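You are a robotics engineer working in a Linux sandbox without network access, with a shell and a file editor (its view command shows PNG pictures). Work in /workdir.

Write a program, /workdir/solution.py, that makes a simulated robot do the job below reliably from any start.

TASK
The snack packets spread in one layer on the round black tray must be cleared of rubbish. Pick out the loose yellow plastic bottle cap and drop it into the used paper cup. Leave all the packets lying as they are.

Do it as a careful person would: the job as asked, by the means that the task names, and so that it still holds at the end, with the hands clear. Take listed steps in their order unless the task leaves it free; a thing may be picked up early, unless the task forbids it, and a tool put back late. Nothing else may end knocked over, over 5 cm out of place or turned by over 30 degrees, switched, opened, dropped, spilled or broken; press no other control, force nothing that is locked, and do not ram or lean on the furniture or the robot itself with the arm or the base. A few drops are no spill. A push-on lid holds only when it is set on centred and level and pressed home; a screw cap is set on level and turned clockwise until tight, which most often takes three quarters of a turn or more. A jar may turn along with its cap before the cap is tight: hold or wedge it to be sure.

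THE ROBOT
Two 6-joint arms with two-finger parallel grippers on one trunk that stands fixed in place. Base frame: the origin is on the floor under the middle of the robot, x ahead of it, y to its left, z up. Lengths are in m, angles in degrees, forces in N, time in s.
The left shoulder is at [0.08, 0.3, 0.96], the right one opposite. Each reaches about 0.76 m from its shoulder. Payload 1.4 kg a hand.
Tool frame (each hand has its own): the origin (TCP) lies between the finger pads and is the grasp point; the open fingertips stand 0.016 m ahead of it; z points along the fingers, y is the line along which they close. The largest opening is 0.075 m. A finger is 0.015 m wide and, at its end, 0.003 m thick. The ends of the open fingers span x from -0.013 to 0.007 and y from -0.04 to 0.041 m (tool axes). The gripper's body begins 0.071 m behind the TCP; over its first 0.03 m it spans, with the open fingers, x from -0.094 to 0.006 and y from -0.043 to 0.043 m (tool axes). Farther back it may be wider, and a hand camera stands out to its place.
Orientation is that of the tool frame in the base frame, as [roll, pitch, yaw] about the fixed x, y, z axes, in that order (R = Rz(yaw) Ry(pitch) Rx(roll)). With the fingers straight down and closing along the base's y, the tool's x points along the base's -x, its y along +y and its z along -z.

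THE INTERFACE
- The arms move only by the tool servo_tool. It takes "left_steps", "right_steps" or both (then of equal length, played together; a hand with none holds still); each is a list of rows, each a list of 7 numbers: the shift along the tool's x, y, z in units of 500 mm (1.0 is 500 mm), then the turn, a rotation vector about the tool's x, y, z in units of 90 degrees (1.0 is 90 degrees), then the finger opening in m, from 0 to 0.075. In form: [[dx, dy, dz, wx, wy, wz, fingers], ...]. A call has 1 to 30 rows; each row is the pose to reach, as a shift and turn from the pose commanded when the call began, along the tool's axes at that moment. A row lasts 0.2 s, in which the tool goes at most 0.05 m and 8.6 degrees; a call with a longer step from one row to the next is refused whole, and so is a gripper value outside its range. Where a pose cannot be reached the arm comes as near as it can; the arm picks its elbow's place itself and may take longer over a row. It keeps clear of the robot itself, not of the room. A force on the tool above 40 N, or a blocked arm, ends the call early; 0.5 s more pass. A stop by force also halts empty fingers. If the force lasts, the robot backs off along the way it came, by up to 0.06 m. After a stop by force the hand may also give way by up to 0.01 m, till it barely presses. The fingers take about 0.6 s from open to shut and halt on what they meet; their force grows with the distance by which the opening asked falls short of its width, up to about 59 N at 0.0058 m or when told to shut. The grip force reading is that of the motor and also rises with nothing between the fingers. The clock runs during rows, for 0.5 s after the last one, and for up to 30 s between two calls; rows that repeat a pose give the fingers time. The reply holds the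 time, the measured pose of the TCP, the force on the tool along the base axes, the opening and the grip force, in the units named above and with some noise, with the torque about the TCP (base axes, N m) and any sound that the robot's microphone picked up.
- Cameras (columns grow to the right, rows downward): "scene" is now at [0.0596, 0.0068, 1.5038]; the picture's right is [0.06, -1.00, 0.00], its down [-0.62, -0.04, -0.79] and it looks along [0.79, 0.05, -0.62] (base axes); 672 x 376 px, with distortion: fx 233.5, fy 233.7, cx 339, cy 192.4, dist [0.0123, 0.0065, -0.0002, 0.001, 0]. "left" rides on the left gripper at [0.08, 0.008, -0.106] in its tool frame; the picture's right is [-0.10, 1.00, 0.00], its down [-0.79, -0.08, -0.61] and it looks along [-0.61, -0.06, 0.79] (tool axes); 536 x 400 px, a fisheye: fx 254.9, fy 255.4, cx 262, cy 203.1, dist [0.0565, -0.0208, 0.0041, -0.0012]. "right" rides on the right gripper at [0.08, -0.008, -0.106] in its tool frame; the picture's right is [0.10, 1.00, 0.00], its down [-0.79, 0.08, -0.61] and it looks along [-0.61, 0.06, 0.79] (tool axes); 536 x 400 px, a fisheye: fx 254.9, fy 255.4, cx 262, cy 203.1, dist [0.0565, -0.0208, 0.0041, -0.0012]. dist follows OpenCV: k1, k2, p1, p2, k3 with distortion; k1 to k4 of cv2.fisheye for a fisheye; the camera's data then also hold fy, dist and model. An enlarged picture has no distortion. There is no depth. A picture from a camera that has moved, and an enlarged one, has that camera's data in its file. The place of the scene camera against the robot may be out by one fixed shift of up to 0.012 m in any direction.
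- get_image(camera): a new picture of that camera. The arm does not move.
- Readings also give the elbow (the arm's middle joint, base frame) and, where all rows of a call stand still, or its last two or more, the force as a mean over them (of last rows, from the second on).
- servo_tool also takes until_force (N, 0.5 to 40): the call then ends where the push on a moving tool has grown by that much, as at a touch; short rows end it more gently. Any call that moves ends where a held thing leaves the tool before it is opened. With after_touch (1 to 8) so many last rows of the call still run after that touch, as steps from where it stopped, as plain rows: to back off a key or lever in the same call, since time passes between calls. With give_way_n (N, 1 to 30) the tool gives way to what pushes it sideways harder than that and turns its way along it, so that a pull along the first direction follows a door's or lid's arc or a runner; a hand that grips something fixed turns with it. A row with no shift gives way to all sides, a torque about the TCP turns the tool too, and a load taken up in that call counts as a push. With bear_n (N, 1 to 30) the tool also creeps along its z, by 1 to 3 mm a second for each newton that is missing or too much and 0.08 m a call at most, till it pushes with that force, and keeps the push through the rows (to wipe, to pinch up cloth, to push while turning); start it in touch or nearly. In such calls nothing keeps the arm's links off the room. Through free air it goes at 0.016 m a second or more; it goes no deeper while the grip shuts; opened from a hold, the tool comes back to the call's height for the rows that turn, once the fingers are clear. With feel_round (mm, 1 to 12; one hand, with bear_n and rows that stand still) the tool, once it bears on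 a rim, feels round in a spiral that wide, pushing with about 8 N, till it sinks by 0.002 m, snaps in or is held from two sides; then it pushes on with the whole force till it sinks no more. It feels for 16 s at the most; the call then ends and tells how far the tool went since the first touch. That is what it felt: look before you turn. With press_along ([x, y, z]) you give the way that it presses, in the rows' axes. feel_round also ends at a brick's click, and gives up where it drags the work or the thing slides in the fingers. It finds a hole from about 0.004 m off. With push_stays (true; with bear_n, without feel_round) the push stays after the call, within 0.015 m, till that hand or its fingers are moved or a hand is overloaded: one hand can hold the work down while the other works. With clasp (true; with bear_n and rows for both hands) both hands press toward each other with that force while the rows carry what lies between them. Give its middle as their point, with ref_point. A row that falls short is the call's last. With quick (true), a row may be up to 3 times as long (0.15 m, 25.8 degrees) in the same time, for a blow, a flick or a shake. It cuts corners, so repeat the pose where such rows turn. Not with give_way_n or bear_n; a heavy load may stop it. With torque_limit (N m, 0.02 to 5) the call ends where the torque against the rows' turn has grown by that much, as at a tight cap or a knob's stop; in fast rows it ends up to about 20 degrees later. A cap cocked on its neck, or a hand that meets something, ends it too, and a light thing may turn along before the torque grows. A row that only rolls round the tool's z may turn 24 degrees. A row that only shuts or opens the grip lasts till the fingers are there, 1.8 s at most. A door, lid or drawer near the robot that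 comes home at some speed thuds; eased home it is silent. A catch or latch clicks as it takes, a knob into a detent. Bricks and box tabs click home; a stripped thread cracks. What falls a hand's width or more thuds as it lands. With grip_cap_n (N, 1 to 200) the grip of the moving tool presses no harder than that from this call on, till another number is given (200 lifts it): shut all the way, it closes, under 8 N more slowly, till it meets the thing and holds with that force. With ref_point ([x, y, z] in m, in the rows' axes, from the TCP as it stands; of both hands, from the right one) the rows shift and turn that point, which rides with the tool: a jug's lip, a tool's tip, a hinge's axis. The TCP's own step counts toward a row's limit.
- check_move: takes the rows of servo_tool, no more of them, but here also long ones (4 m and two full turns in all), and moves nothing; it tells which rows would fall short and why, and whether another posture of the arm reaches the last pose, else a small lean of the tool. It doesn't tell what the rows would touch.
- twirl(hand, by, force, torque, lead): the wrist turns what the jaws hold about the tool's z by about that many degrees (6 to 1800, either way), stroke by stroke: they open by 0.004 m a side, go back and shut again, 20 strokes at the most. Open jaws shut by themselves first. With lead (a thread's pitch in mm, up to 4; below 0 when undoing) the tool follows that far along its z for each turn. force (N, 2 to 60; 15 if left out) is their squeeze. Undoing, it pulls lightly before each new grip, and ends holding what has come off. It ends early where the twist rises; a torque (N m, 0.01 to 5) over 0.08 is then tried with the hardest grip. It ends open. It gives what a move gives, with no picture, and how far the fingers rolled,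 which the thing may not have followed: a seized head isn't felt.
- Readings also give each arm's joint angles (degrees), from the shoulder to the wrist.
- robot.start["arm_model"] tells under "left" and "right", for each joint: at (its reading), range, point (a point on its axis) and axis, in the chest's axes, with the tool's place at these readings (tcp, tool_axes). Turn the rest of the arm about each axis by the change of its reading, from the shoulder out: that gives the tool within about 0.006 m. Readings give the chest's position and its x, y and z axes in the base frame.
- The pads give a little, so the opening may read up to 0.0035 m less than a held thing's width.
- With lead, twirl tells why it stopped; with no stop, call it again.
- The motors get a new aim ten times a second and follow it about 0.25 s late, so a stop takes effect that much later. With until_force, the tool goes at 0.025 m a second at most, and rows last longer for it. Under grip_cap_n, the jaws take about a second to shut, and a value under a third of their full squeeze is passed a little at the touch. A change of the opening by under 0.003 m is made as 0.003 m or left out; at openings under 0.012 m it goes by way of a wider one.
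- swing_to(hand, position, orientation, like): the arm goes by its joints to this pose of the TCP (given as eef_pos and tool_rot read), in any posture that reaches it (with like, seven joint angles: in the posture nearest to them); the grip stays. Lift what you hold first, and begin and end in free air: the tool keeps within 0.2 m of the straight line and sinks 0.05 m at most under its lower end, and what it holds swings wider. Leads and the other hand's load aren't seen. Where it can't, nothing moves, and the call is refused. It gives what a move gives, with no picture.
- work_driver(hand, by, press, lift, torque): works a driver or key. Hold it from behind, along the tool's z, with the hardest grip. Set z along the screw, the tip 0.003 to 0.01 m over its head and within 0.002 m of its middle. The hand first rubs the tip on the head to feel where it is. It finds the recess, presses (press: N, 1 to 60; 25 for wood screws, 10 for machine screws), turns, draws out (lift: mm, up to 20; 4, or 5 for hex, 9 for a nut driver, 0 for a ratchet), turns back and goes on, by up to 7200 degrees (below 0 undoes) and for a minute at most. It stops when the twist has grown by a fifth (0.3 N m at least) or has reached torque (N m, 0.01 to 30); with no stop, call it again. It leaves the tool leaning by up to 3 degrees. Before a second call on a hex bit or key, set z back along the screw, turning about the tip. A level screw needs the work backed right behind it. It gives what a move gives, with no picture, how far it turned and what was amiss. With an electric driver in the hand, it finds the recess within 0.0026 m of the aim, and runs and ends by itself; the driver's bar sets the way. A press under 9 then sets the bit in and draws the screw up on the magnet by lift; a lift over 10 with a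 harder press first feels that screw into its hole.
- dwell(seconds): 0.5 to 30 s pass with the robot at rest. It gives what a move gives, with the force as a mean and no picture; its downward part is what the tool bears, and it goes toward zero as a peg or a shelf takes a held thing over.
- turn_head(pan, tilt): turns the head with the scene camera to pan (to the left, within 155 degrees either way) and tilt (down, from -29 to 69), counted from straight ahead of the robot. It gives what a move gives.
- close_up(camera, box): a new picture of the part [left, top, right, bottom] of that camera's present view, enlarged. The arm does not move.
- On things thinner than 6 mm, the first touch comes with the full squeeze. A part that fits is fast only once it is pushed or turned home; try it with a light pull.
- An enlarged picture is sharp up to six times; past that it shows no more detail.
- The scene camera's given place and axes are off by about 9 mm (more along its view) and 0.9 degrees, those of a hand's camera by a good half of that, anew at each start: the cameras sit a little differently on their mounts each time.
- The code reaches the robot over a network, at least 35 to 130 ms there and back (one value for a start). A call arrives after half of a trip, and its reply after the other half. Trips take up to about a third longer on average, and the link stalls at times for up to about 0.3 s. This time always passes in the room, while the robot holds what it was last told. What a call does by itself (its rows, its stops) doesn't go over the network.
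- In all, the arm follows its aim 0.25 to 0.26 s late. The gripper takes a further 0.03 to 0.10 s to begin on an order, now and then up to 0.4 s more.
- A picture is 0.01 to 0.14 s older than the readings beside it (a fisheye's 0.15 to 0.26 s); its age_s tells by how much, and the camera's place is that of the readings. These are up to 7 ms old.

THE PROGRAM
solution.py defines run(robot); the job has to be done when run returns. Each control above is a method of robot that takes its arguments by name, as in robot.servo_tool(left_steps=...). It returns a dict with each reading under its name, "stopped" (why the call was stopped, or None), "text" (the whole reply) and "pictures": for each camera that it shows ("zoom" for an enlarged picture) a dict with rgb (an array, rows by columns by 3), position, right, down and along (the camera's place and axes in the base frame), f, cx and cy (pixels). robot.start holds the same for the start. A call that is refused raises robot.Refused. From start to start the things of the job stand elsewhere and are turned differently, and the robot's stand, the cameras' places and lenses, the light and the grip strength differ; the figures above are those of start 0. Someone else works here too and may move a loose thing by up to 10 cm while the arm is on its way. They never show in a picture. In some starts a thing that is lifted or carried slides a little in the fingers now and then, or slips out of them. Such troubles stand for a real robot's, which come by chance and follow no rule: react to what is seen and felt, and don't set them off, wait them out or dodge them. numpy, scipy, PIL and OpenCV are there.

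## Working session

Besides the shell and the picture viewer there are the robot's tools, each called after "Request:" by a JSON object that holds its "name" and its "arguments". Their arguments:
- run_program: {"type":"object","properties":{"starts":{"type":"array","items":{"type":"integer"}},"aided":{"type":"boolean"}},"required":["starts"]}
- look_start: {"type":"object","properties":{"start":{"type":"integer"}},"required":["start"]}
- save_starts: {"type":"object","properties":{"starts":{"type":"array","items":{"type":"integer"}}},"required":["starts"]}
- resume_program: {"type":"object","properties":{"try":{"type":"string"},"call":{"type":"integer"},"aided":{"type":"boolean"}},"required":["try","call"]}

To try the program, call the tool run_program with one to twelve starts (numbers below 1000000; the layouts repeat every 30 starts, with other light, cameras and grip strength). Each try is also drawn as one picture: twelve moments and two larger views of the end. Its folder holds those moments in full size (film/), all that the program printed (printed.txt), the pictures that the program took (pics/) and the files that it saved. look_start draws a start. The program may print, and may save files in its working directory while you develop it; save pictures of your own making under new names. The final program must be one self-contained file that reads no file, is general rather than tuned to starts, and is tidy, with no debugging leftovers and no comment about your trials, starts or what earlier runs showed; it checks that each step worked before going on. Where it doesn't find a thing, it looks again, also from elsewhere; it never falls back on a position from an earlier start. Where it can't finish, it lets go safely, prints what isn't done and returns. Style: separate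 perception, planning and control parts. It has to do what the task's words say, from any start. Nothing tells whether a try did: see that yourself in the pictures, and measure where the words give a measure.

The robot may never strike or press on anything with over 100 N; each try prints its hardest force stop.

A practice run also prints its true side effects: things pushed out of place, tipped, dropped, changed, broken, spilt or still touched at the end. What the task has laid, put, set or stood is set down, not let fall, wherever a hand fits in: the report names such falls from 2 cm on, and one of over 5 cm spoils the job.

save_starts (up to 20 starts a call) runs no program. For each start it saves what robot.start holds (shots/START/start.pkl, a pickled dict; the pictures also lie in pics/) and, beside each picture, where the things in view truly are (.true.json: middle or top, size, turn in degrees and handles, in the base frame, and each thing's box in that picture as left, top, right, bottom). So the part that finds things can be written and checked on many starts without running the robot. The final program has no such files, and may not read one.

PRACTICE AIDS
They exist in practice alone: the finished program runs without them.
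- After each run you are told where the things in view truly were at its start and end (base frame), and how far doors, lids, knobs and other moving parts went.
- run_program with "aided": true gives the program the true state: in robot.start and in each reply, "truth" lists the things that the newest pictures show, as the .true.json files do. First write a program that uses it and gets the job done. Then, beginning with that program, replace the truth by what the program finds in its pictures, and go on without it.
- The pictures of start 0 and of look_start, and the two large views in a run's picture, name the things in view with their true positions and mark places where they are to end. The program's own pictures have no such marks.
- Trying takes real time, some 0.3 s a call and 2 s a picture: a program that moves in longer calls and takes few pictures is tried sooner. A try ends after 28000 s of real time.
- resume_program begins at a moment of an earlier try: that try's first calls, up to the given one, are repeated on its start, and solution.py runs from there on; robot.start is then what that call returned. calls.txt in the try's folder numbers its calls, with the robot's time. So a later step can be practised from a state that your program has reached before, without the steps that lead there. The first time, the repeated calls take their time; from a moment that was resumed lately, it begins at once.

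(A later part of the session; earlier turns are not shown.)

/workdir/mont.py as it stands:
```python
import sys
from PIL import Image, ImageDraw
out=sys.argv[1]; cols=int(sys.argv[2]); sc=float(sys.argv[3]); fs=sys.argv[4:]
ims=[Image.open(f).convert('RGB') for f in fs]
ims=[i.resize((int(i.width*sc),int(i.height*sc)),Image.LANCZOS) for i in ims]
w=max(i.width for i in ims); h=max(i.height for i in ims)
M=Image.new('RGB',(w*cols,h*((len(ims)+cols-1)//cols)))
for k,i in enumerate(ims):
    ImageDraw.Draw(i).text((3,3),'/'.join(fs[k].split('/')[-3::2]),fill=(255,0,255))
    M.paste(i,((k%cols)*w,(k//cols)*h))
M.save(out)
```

Request:
{"name": "run_program", "arguments": {"starts": [20,21,22,23,24,25,26,27,28,29]}}

```text
start 20: the program ran to its end; ended at 83 s after 60 calls; force stops 0; side effects: none; picture: runs/030_start20/film.png
truly, at the start (base frame, m): lid middle [0.69, 0.15, 0.921], turned 0.0 degrees; used paper cup middle [0.67, -0.15, 0.967], turned 0.0 degrees; peanut packet middle [0.691, 0.238, 0.928], turned 90.0 degrees; peanut packet middle [0.691, 0.045, 0.928], turned 90.0 degrees; bean packet middle [0.818, 0.172, 0.928], turned 1.0 degrees; tumbler middle [0.67, 0.45, 0.956], turned 0.0 degrees; kitchen scale tare button middle [0.614, 0.595, 0.929], slid to -0.0 (shut 0.0, open 0.002); round tray middle [0.733, 0.14, 0.922], turned 0.0 degrees; top counter drawer middle [0.775, 0.47, 0.778], slid to 0.0 (shut 0.0, open 0.475)
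truly, at the end (base frame, m): lid middle [0.679, -0.153, 0.923], turned -25.0 degrees; used paper cup middle [0.672, -0.15, 0.967], turned -2.0 degrees; peanut packet middle [0.692, 0.238, 0.928], turned 90.0 degrees; peanut packet middle [0.692, 0.045, 0.928], turned 90.0 degrees; bean packet middle [0.819, 0.172, 0.928], turned 1.0 degrees; tumbler middle [0.67, 0.45, 0.956], turned 0.0 degrees; round tray middle [0.734, 0.14, 0.922], turned 0.0 degrees
truly, parts that move: kitchen scale tare button slides from 0 (shut) to 2 (open) mm: -0 at the start, -0 to -0 on the way, -0 at the end; top counter drawer slides from 0 (shut) to 475 (open) mm: 0 at the start, 0 to 0 on the way, 0 at the end; second counter drawer slides from 0 (shut) to 475 (open) mm: 0 at the start, 0 to 0 on the way, 0 at the end; spray bottle trigger turns from 0 (shut) to 20 (open) degrees: -0 at the start, -0 to -0 on the way, -0 at the end
The cap is in the cup.

start 21: the program ran to its end; ended at 81 s after 60 calls; force stops 0; side effects: none; picture: runs/030_start21/film.png
truly, at the start (base frame, m): lid middle [0.64, 0.15, 0.921], turned 0.0 degrees; used paper cup middle [0.62, -0.15, 0.967], turned 0.0 degrees; peanut packet middle [0.641, 0.238, 0.928], turned 90.0 degrees; peanut packet middle [0.641, 0.045, 0.928], turned 90.0 degrees; bean packet middle [0.768, 0.172, 0.928], turned 1.0 degrees; tumbler middle [0.62, 0.45, 0.956], turned 0.0 degrees; round tray middle [0.683, 0.14, 0.922], turned 0.0 degrees; kitchen scale tare button middle [0.564, 0.595, 0.929], slid to -0.0 (shut 0.0, open 0.002); top counter drawer middle [0.725, 0.47, 0.778], slid to 0.0 (shut 0.0, open 0.475); tea towel middle [0.8, -0.287, 0.913], its own corners [[0.967,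 -0.401, 0.911], [0.965, -0.396, 0.913], [0.958, -0.397, 0.914], [0.954, -0.397, 0.916]], 26% lying open; kitchen scale middle [0.65, 0.65, 0.919], turned -90.0 degrees; counter cupboard door middle [0.527, -0.109, 0.51], turned to 0.0 degrees (shut 0.0, open 94.0); pint glass middle [0.8, 0.46, 0.985], turned 0.0 degrees; second counter drawer middle [0.725, 0.47, 0.635], slid to 0.0 (shut 0.0, open 0.475)
truly, at the end (base frame, m): lid middle [0.626, -0.157, 0.923], turned -23.0 degrees; used paper cup middle [0.621, -0.15, 0.967], turned 0.0 degrees; peanut packet middle [0.641, 0.238, 0.928], turned 90.0 degrees; peanut packet middle [0.641, 0.045, 0.928], turned 90.0 degrees; bean packet middle [0.768, 0.172, 0.928], turned 1.0 degrees; tumbler middle [0.62, 0.45, 0.956], turned 0.0 degrees; round tray middle [0.683, 0.141, 0.922], turned 0.0 degrees; kitchen scale tare button middle [0.564, 0.595, 0.929], slid to -0.0 (shut 0.0, open 0.002); tea towel middle [0.8, -0.287, 0.913], its own corners [[0.967, -0.401, 0.911], [0.965, -0.396, 0.913], [0.958, -0.397, 0.914], [0.954, -0.397, 0.916]], 26% lying open; pint glass middle [0.8, 0.46, 0.985], turned 0.0 degrees
truly, parts that move: kitchen scale tare button slides from 0 (shut) to 2 (open) mm: -0 at the start, -0 to -0 on the way, -0 at the end; top counter drawer slides from 0 (shut) to 475 (open) mm: 0 at the start, 0 to 0 on the way, 0 at the end; counter cupboard door turns from 0 (shut) to 94 (open) degrees: 0 at the start, 0 to 0 on the way, 0 at the end; second counter drawer slides from 0 (shut) to 475 (open) mm: 0 at the start, 0 to 0 on the way, 0 at the end; spray bottle trigger turns from 0 (shut) to 20 (open) degrees: -0 at the start, -0 to -0 on the way, -0 at the end
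The cap is in the cup.

start 22: the program ran to its end; ended at 78 s after 60 calls; force stops 0; side effects: none; picture: runs/030_start22/film.png
truly, at the start (base frame, m): lid middle [0.69, 0.15, 0.921], turned 0.0 degrees; used paper cup middle [0.67, -0.15, 0.967], turned 0.0 degrees; peanut packet middle [0.691, 0.238, 0.928], turned 90.0 degrees; peanut packet middle [0.691, 0.045, 0.928], turned 90.0 degrees; bean packet middle [0.818, 0.172, 0.928], turned 1.0 degrees; tumbler middle [0.67, 0.45, 0.956], turned 0.0 degrees; kitchen scale tare button middle [0.614, 0.595, 0.929], slid to -0.0 (shut 0.0, open 0.002); round tray middle [0.733, 0.14, 0.922], turned 0.0 degrees; top counter drawer middle [0.775, 0.47, 0.778], slid to 0.0 (shut 0.0, open 0.475)
truly, at the end (base frame, m): lid middle [0.678, -0.154, 0.923], turned -25.0 degrees; used paper cup middle [0.672, -0.151, 0.967], turned -1.0 degrees; peanut packet middle [0.691, 0.238, 0.928], turned 90.0 degrees; peanut packet middle [0.691, 0.045, 0.928], turned 90.0 degrees; bean packet middle [0.818, 0.172, 0.928], turned 1.0 degrees; tumbler middle [0.67, 0.45, 0.956], turned 0.0 degrees; round tray middle [0.733, 0.14, 0.922], turned 0.0 degrees
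truly, parts that move: kitchen scale tare button slides from 0 (shut) to 2 (open) mm: -0 at the start, -0 to -0 on the way, -0 at the end; top counter drawer slides from 0 (shut) to 475 (open) mm: 0 at the start, 0 to 0 on the way, 0 at the end; second counter drawer slides from 0 (shut) to 475 (open) mm: 0 at the start, 0 to 0 on the way, 0 at the end; spray bottle trigger turns from 0 (shut) to 20 (open) degrees: -0 at the start, -0 to -0 on the way, -0 at the end
The cap is in the cup.

start 23: the program ran to its end; ended at 82 s after 60 calls; force stops 0; side effects: none; picture: runs/030_start23/film.png
truly, at the start (base frame, m): lid middle [0.69, 0.15, 0.921], turned 0.0 degrees; used paper cup middle [0.67, -0.15, 0.967], turned 0.0 degrees; peanut packet middle [0.691, 0.238, 0.928], turned 90.0 degrees; peanut packet middle [0.691, 0.045, 0.928], turned 90.0 degrees; bean packet middle [0.818, 0.172, 0.928], turned 1.0 degrees; tumbler middle [0.67, 0.45, 0.956], turned 0.0 degrees; kitchen scale tare button middle [0.614, 0.595, 0.929], slid to -0.0 (shut 0.0, open 0.002); round tray middle [0.733, 0.14, 0.922], turned 0.0 degrees; top counter drawer middle [0.775, 0.47, 0.778], slid to 0.0 (shut 0.0, open 0.475)
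truly, at the end (base frame, m): lid middle [0.676, -0.157, 0.923], turned -23.0 degrees; used paper cup middle [0.671, -0.151, 0.967], turned -1.0 degrees; peanut packet middle [0.691, 0.238, 0.928], turned 90.0 degrees; peanut packet middle [0.691, 0.045, 0.928], turned 90.0 degrees; bean packet middle [0.818, 0.172, 0.928], turned 1.0 degrees; tumbler middle [0.67, 0.45, 0.956], turned 0.0 degrees; round tray middle [0.733, 0.14, 0.922], turned 0.0 degrees
truly, parts that move: kitchen scale tare button slides from 0 (shut) to 2 (open) mm: -0 at the start, -0 to -0 on the way, -0 at the end; top counter drawer slides from 0 (shut) to 475 (open) mm: 0 at the start, 0 to 0 on the way, 0 at the end; second counter drawer slides from 0 (shut) to 475 (open) mm: 0 at the start, 0 to 0 on the way, 0 at the end; spray bottle trigger turns from 0 (shut) to 20 (open) degrees: -0 at the start, -0 to -0 on the way, -0 at the end
The cap is in the cup.

start 24: the program ran to its end; ended at 82 s after 60 calls; force stops 0; side effects: none; picture: runs/030_start24/film.png
truly, at the start (base frame, m): lid middle [0.64, 0.1, 0.921], turned 0.0 degrees; used paper cup middle [0.62, -0.2, 0.967], turned 0.0 degrees; peanut packet middle [0.641, 0.188, 0.928], turned 90.0 degrees; peanut packet middle [0.641, -0.005, 0.928], turned 90.0 degrees; bean packet middle [0.768, 0.122, 0.928], turned 1.0 degrees; tumbler middle [0.62, 0.4, 0.956], turned 0.0 degrees; kitchen scale tare button middle [0.564, 0.545, 0.929], slid to -0.0 (shut 0.0, open 0.002); round tray middle [0.683, 0.09, 0.922], turned 0.0 degrees; top counter drawer middle [0.725, 0.42, 0.778], slid to 0.0 (shut 0.0, open 0.475); kitchen scale middle [0.65, 0.6, 0.919], turned -90.0 degrees; tea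 towel middle [0.8, -0.337, 0.913], its own corners [[0.967, -0.451, 0.911], [0.965, -0.446, 0.913], [0.958, -0.447, 0.914], [0.954, -0.447, 0.916]], 26% lying open; counter cupboard door middle [0.527, -0.159, 0.51], turned to 0.0 degrees (shut 0.0, open 94.0); pint glass middle [0.8, 0.41, 0.985], turned 0.0 degrees; second counter drawer middle [0.725, 0.42, 0.635], slid to 0.0 (shut 0.0, open 0.475)
truly, at the end (base frame, m): lid middle [0.628, -0.205, 0.923], turned -19.0 degrees; used paper cup middle [0.621, -0.201, 0.967], turned 0.0 degrees; peanut packet middle [0.641, 0.188, 0.928], turned 90.0 degrees; peanut packet middle [0.641, -0.005, 0.928], turned 90.0 degrees; bean packet middle [0.768, 0.122, 0.928], turned 1.0 degrees; tumbler middle [0.62, 0.4, 0.956], turned 0.0 degrees; round tray middle [0.683, 0.09, 0.922], turned 0.0 degrees; pint glass middle [0.8, 0.41, 0.985], turned 0.0 degrees; kitchen scale middle [0.65, 0.6, 0.919], turned -90.0 degrees; tea towel middle [0.8, -0.337, 0.913], its own corners [[0.967, -0.451, 0.911], [0.965, -0.446, 0.913], [0.958, -0.447, 0.914], [0.954, -0.447, 0.916]], 26% lying open
truly, parts that move: kitchen scale tare button slides from 0 (shut) to 2 (open) mm: -0 at the start, -0 to -0 on the way, -0 at the end; top counter drawer slides from 0 (shut) to 475 (open) mm: 0 at the start, 0 to 0 on the way, 0 at the end; counter cupboard door turns from 0 (shut) to 94 (open) degrees: 0 at the start, 0 to 0 on the way, 0 at the end; second counter drawer slides from 0 (shut) to 475 (open) mm: 0 at the start, 0 to 0 on the way, 0 at the end; spray bottle trigger turns from 0 (shut) to 20 (open) degrees: -0 at the start, -0 to -0 on the way, -0 at the end
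The cap is in the cup.

start 25: the program ran to its end; ended at 80 s after 60 calls; force stops 0; side effects: none; picture: runs/030_start25/film.png
truly, at the start (base frame, m): lid middle [0.69, 0.15, 0.921], turned 0.0 degrees; used paper cup middle [0.67, -0.15, 0.967], turned 0.0 degrees; peanut packet middle [0.691, 0.238, 0.928], turned 90.0 degrees; peanut packet middle [0.691, 0.045, 0.928], turned 90.0 degrees; bean packet middle [0.818, 0.172, 0.928], turned 1.0 degrees; tumbler middle [0.67, 0.45, 0.956], turned 0.0 degrees; kitchen scale tare button middle [0.614, 0.595, 0.929], slid to -0.0 (shut 0.0, open 0.002); round tray middle [0.733, 0.14, 0.922], turned 0.0 degrees; top counter drawer middle [0.775, 0.47, 0.778], slid to 0.0 (shut 0.0, open 0.475)
truly, at the end (base frame, m): lid middle [0.677, -0.154, 0.923], turned -23.0 degrees; used paper cup middle [0.67, -0.15, 0.967], turned -1.0 degrees; peanut packet middle [0.691, 0.238, 0.928], turned 90.0 degrees; peanut packet middle [0.691, 0.045, 0.928], turned 90.0 degrees; bean packet middle [0.818, 0.172, 0.928], turned 1.0 degrees; tumbler middle [0.67, 0.45, 0.956], turned 0.0 degrees; round tray middle [0.733, 0.14, 0.922], turned 0.0 degrees
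truly, parts that move: kitchen scale tare button slides from 0 (shut) to 2 (open) mm: -0 at the start, -0 to -0 on the way, -0 at the end; top counter drawer slides from 0 (shut) to 475 (open) mm: 0 at the start, 0 to 0 on the way, 0 at the end; second counter drawer slides from 0 (shut) to 475 (open) mm: 0 at the start, 0 to 0 on the way, 0 at the end; spray bottle trigger turns from 0 (shut) to 20 (open) degrees: -0 at the start, -0 to -0 on the way, -0 at the end
The cap is in the cup.

start 26: the program ran to its end; ended at 82 s after 60 calls; force stops 0; side effects: none; picture: runs/030_start26/film.png
truly, at the start (base frame, m): lid middle [0.69, 0.15, 0.921], turned 0.0 degrees; used paper cup middle [0.67, -0.15, 0.967], turned 0.0 degrees; peanut packet middle [0.691, 0.238, 0.928], turned 90.0 degrees; peanut packet middle [0.691, 0.045, 0.928], turned 90.0 degrees; bean packet middle [0.818, 0.172, 0.928], turned 1.0 degrees; tumbler middle [0.67, 0.45, 0.956], turned 0.0 degrees; kitchen scale tare button middle [0.614, 0.595, 0.929], slid to -0.0 (shut 0.0, open 0.002); round tray middle [0.733, 0.14, 0.922], turned 0.0 degrees; top counter drawer middle [0.775, 0.47, 0.778], slid to 0.0 (shut 0.0, open 0.475)
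truly, at the end (base frame, m): lid middle [0.678, -0.156, 0.923], turned -29.0 degrees; used paper cup middle [0.671, -0.151, 0.967], turned -1.0 degrees; peanut packet middle [0.692, 0.237, 0.928], turned 90.0 degrees; peanut packet middle [0.692, 0.045, 0.928], turned 90.0 degrees; bean packet middle [0.819, 0.172, 0.928], turned 1.0 degrees; tumbler middle [0.67, 0.45, 0.956], turned 0.0 degrees; round tray middle [0.733, 0.14, 0.922], turned 0.0 degrees
truly, parts that move: kitchen scale tare button slides from 0 (shut) to 2 (open) mm: -0 at the start, -0 to -0 on the way, -0 at the end; top counter drawer slides from 0 (shut) to 475 (open) mm: 0 at the start, 0 to 0 on the way, 0 at the end; second counter drawer slides from 0 (shut) to 475 (open) mm: 0 at the start, 0 to 0 on the way, 0 at the end; spray bottle trigger turns from 0 (shut) to 20 (open) degrees: -0 at the start, -0 to -0 on the way, -0 at the end
The cap is in the cup.

start 27: the program ran to its end; ended at 80 s after 60 calls; force stops 0; side effects: none; picture: runs/030_start27/film.png
truly, at the start (base frame, m): lid middle [0.64, 0.15, 0.921], turned 0.0 degrees; used paper cup middle [0.62, -0.15, 0.967], turned 0.0 degrees; peanut packet middle [0.641, 0.238, 0.928], turned 90.0 degrees; peanut packet middle [0.641, 0.045, 0.928], turned 90.0 degrees; bean packet middle [0.768, 0.172, 0.928], turned 1.0 degrees; tumbler middle [0.62, 0.45, 0.956], turned 0.0 degrees; round tray middle [0.683, 0.14, 0.922], turned 0.0 degrees; kitchen scale tare button middle [0.564, 0.595, 0.929], slid to -0.0 (shut 0.0, open 0.002); top counter drawer middle [0.725, 0.47, 0.778], slid to 0.0 (shut 0.0, open 0.475); tea towel middle [0.8, -0.287, 0.913], its own corners [[0.967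, -0.401, 0.911], [0.965, -0.396, 0.913], [0.958, -0.397, 0.914], [0.954, -0.397, 0.916]], 26% lying open; kitchen scale middle [0.65, 0.65, 0.919], turned -90.0 degrees; counter cupboard door middle [0.527, -0.109, 0.51], turned to 0.0 degrees (shut 0.0, open 94.0); pint glass middle [0.8, 0.46, 0.985], turned 0.0 degrees; second counter drawer middle [0.725, 0.47, 0.635], slid to 0.0 (shut 0.0, open 0.475)
truly, at the end (base frame, m): lid middle [0.628, -0.154, 0.923], turned -26.0 degrees; used paper cup middle [0.621, -0.151, 0.967], turned -1.0 degrees; peanut packet middle [0.642, 0.238, 0.928], turned 90.0 degrees; peanut packet middle [0.642, 0.045, 0.928], turned 90.0 degrees; bean packet middle [0.769, 0.172, 0.928], turned 1.0 degrees; tumbler middle [0.62, 0.45, 0.956], turned 0.0 degrees; round tray middle [0.684, 0.14, 0.922], turned 0.0 degrees; kitchen scale tare button middle [0.564, 0.595, 0.929], slid to -0.0 (shut 0.0, open 0.002); pint glass middle [0.8, 0.46, 0.985], turned 0.0 degrees; tea towel middle [0.8, -0.287, 0.913], its own corners [[0.967, -0.401, 0.911], [0.965, -0.396, 0.913], [0.958, -0.397, 0.914], [0.954, -0.397, 0.916]], 26% lying open
truly, parts that move: kitchen scale tare button slides from 0 (shut) to 2 (open) mm: -0 at the start, -0 to -0 on the way, -0 at the end; top counter drawer slides from 0 (shut) to 475 (open) mm: 0 at the start, 0 to 0 on the way, 0 at the end; counter cupboard door turns from 0 (shut) to 94 (open) degrees: 0 at the start, 0 to 0 on the way, 0 at the end; second counter drawer slides from 0 (shut) to 475 (open) mm: 0 at the start, 0 to 0 on the way, 0 at the end; spray bottle trigger turns from 0 (shut) to 20 (open) degrees: -0 at the start, -0 to -0 on the way, -0 at the end
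The cap is in the cup.

start 28: the program ran to its end; ended at 78 s after 60 calls; force stops 0; side effects: none; picture: runs/030_start28/film.png
truly, at the start (base frame, m): lid middle [0.69, 0.15, 0.921], turned 0.0 degrees; used paper cup middle [0.67, -0.15, 0.967], turned 0.0 degrees; peanut packet middle [0.691, 0.238, 0.928], turned 90.0 degrees; peanut packet middle [0.691, 0.045, 0.928], turned 90.0 degrees; bean packet middle [0.818, 0.172, 0.928], turned 1.0 degrees; tumbler middle [0.67, 0.45, 0.956], turned 0.0 degrees; kitchen scale tare button middle [0.614, 0.595, 0.929], slid to -0.0 (shut 0.0, open 0.002); round tray middle [0.733, 0.14, 0.922], turned 0.0 degrees; top counter drawer middle [0.775, 0.47, 0.778], slid to 0.0 (shut 0.0, open 0.475)
truly, at the end (base frame, m): lid middle [0.677, -0.153, 0.923], turned -27.0 degrees; used paper cup middle [0.67, -0.151, 0.967], turned 0.0 degrees; peanut packet middle [0.691, 0.238, 0.928], turned 90.0 degrees; peanut packet middle [0.691, 0.045, 0.928], turned 90.0 degrees; bean packet middle [0.819, 0.172, 0.928], turned 1.0 degrees; tumbler middle [0.67, 0.45, 0.956], turned 0.0 degrees; round tray middle [0.733, 0.14, 0.922], turned 0.0 degrees
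truly, parts that move: kitchen scale tare button slides from 0 (shut) to 2 (open) mm: -0 at the start, -0 to -0 on the way, -0 at the end; top counter drawer slides from 0 (shut) to 475 (open) mm: 0 at the start, 0 to 0 on the way, 0 at the end; second counter drawer slides from 0 (shut) to 475 (open) mm: 0 at the start, 0 to 0 on the way, 0 at the end; spray bottle trigger turns from 0 (shut) to 20 (open) degrees: -0 at the start, -0 to -0 on the way, -0 at the end
The cap is in the cup.

start 29: the program ran to its end; ended at 78 s after 60 calls; force stops 0; side effects: none; picture: runs/030_start29/film.png
truly, at the start (base frame, m): lid middle [0.69, 0.15, 0.921], turned 0.0 degrees; used paper cup middle [0.67, -0.15, 0.967], turned 0.0 degrees; peanut packet middle [0.691, 0.238, 0.928], turned 90.0 degrees; peanut packet middle [0.691, 0.045, 0.928], turned 90.0 degrees; bean packet middle [0.818, 0.172, 0.928], turned 1.0 degrees; tumbler middle [0.67, 0.45, 0.956], turned 0.0 degrees; kitchen scale tare button middle [0.614, 0.595, 0.929], slid to -0.0 (shut 0.0, open 0.002); round tray middle [0.733, 0.14, 0.922], turned 0.0 degrees; top counter drawer middle [0.775, 0.47, 0.778], slid to 0.0 (shut 0.0, open 0.475)
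truly, at the end (base frame, m): lid middle [0.679, -0.154, 0.923], turned -26.0 degrees; used paper cup middle [0.672, -0.151, 0.967], turned -1.0 degrees; peanut packet middle [0.692, 0.237, 0.928], turned 90.0 degrees; peanut packet middle [0.693, 0.045, 0.928], turned 90.0 degrees; bean packet middle [0.82, 0.172, 0.928], turned 1.0 degrees; tumbler middle [0.67, 0.45, 0.956], turned 0.0 degrees; round tray middle [0.734, 0.14, 0.922], turned 0.0 degrees
truly, parts that move: kitchen scale tare button slides from 0 (shut) to 2 (open) mm: -0 at the start, -0 to -0 on the way, -0 at the end; top counter drawer slides from 0 (shut) to 475 (open) mm: 0 at the start, 0 to 0 on the way, 0 at the end; second counter drawer slides from 0 (shut) to 475 (open) mm: 0 at the start, 0 to 0 on the way, 0 at the end; spray bottle trigger turns from 0 (shut) to 20 (open) degrees: -0 at the start, -0 to -0 on the way, -0 at the end
The cap is in the cup.
```

```bash
cd /workdir && python3 mont.py m.png 5 0.6 $(for d in runs/030_*; do ls $d/pics/*_right.png | tail -1; done); md5sum solution.py; grep -n '#' solution.py | cut -c1-140
```

```text
9d08260795f05292befcb69dd4f387d6  solution.py
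22:# The things. The place of each is the middle of its underside.
27:GLARE_SINE = 0.33  # seen from a lower angle than this, the cap's top glares white
33:SLEEVE_WARMTH = 0.12  # the least at which a colour can be the sleeve's
34:CUP_MATCH = 0.55  # how well a picture has to match the cup's model
36:# The hand, in its tool frame. TIP lies midway between the fingers' lower front corners.
42:ARM_GIVE = 0.016  # the soft arm stays this far behind its aim under a few newtons
43:DROP_HEIGHT = 0.036  # of the cap's middle over the rim: room to sag, with the sleeve still in view
55:# ------------------------------------------------------------------ geometry
154:# ---------------------------------------------------------------- perception
239:    ring = np.exp(-(distance - radius) ** 2) * (i > -0.6 * distance)  # wall and shadow blur the near side
315:            upward = np.cross(side, sight)  # under a glaring top, only the lower edge is to be trusted
447:# ------------------------------------------------------------------ planning
677:# ------------------------------------------------------------------- control
810:# ------------------------------------------------------------------- the job
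817:        self.arm = None  # the arm at work
818:        self.guide = None  # the arm with which the head camera has been made to agree
820:        self.picked_at = None  # the hand's pose where it took the cap
821:        self.error = np.eye(3)  # the tilt error of the working arm's readings there
822:        self.hold = None  # the held cap's pose in the tool frame
864:    # Looking with the head.
935:    # Taking the cap.
1033:    # Bringing it to the cup.
```

View /workdir/m.png

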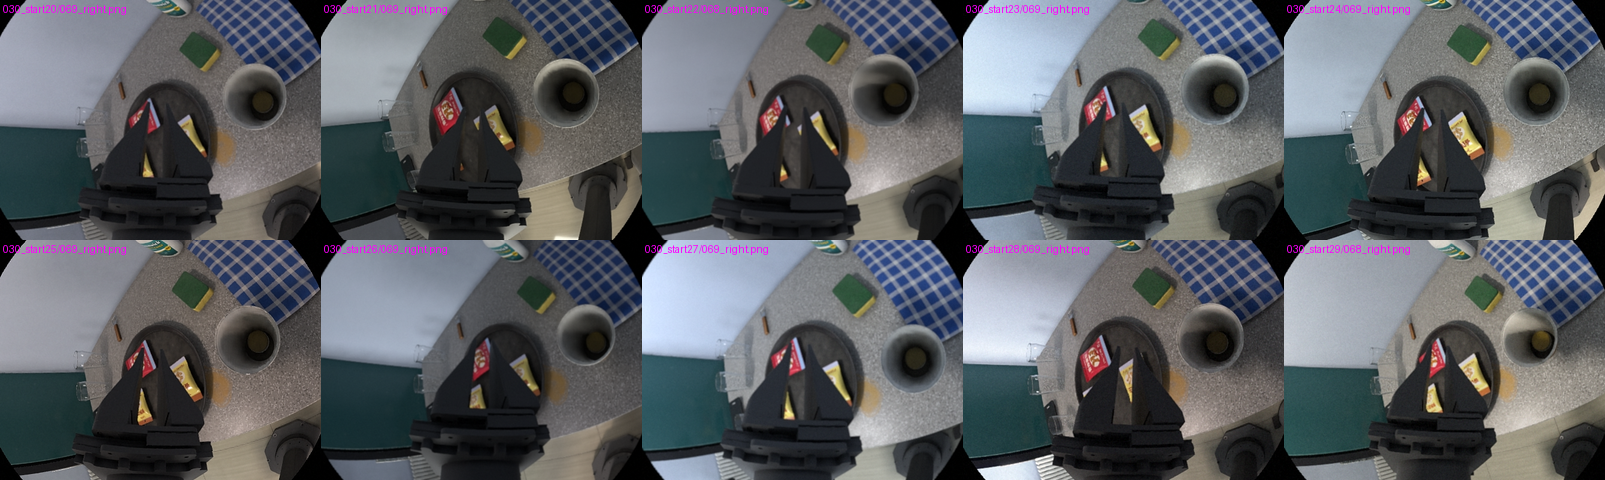

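View /workdir/runs/030_start24/film.png

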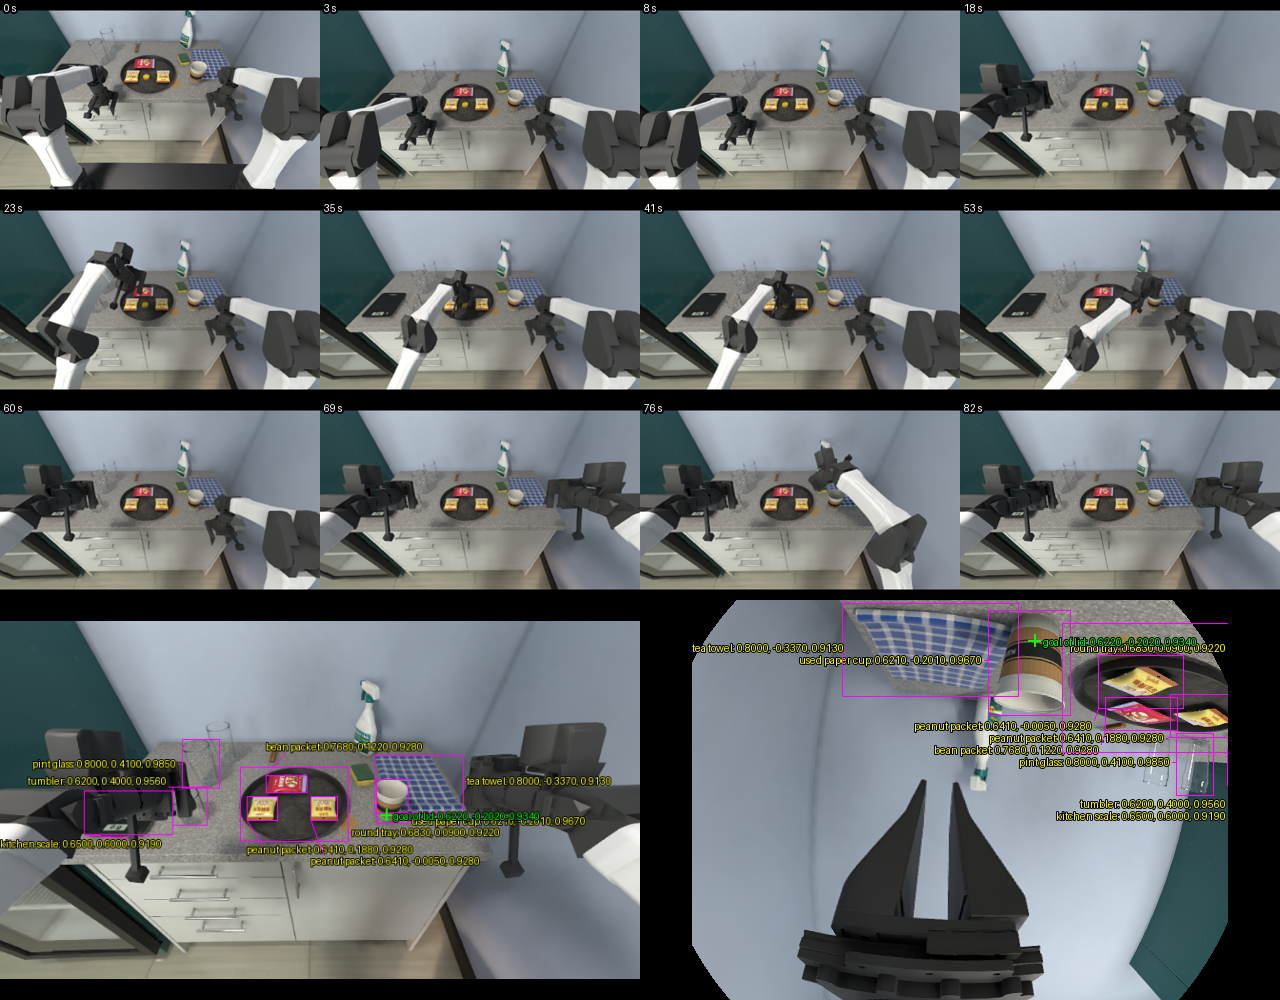

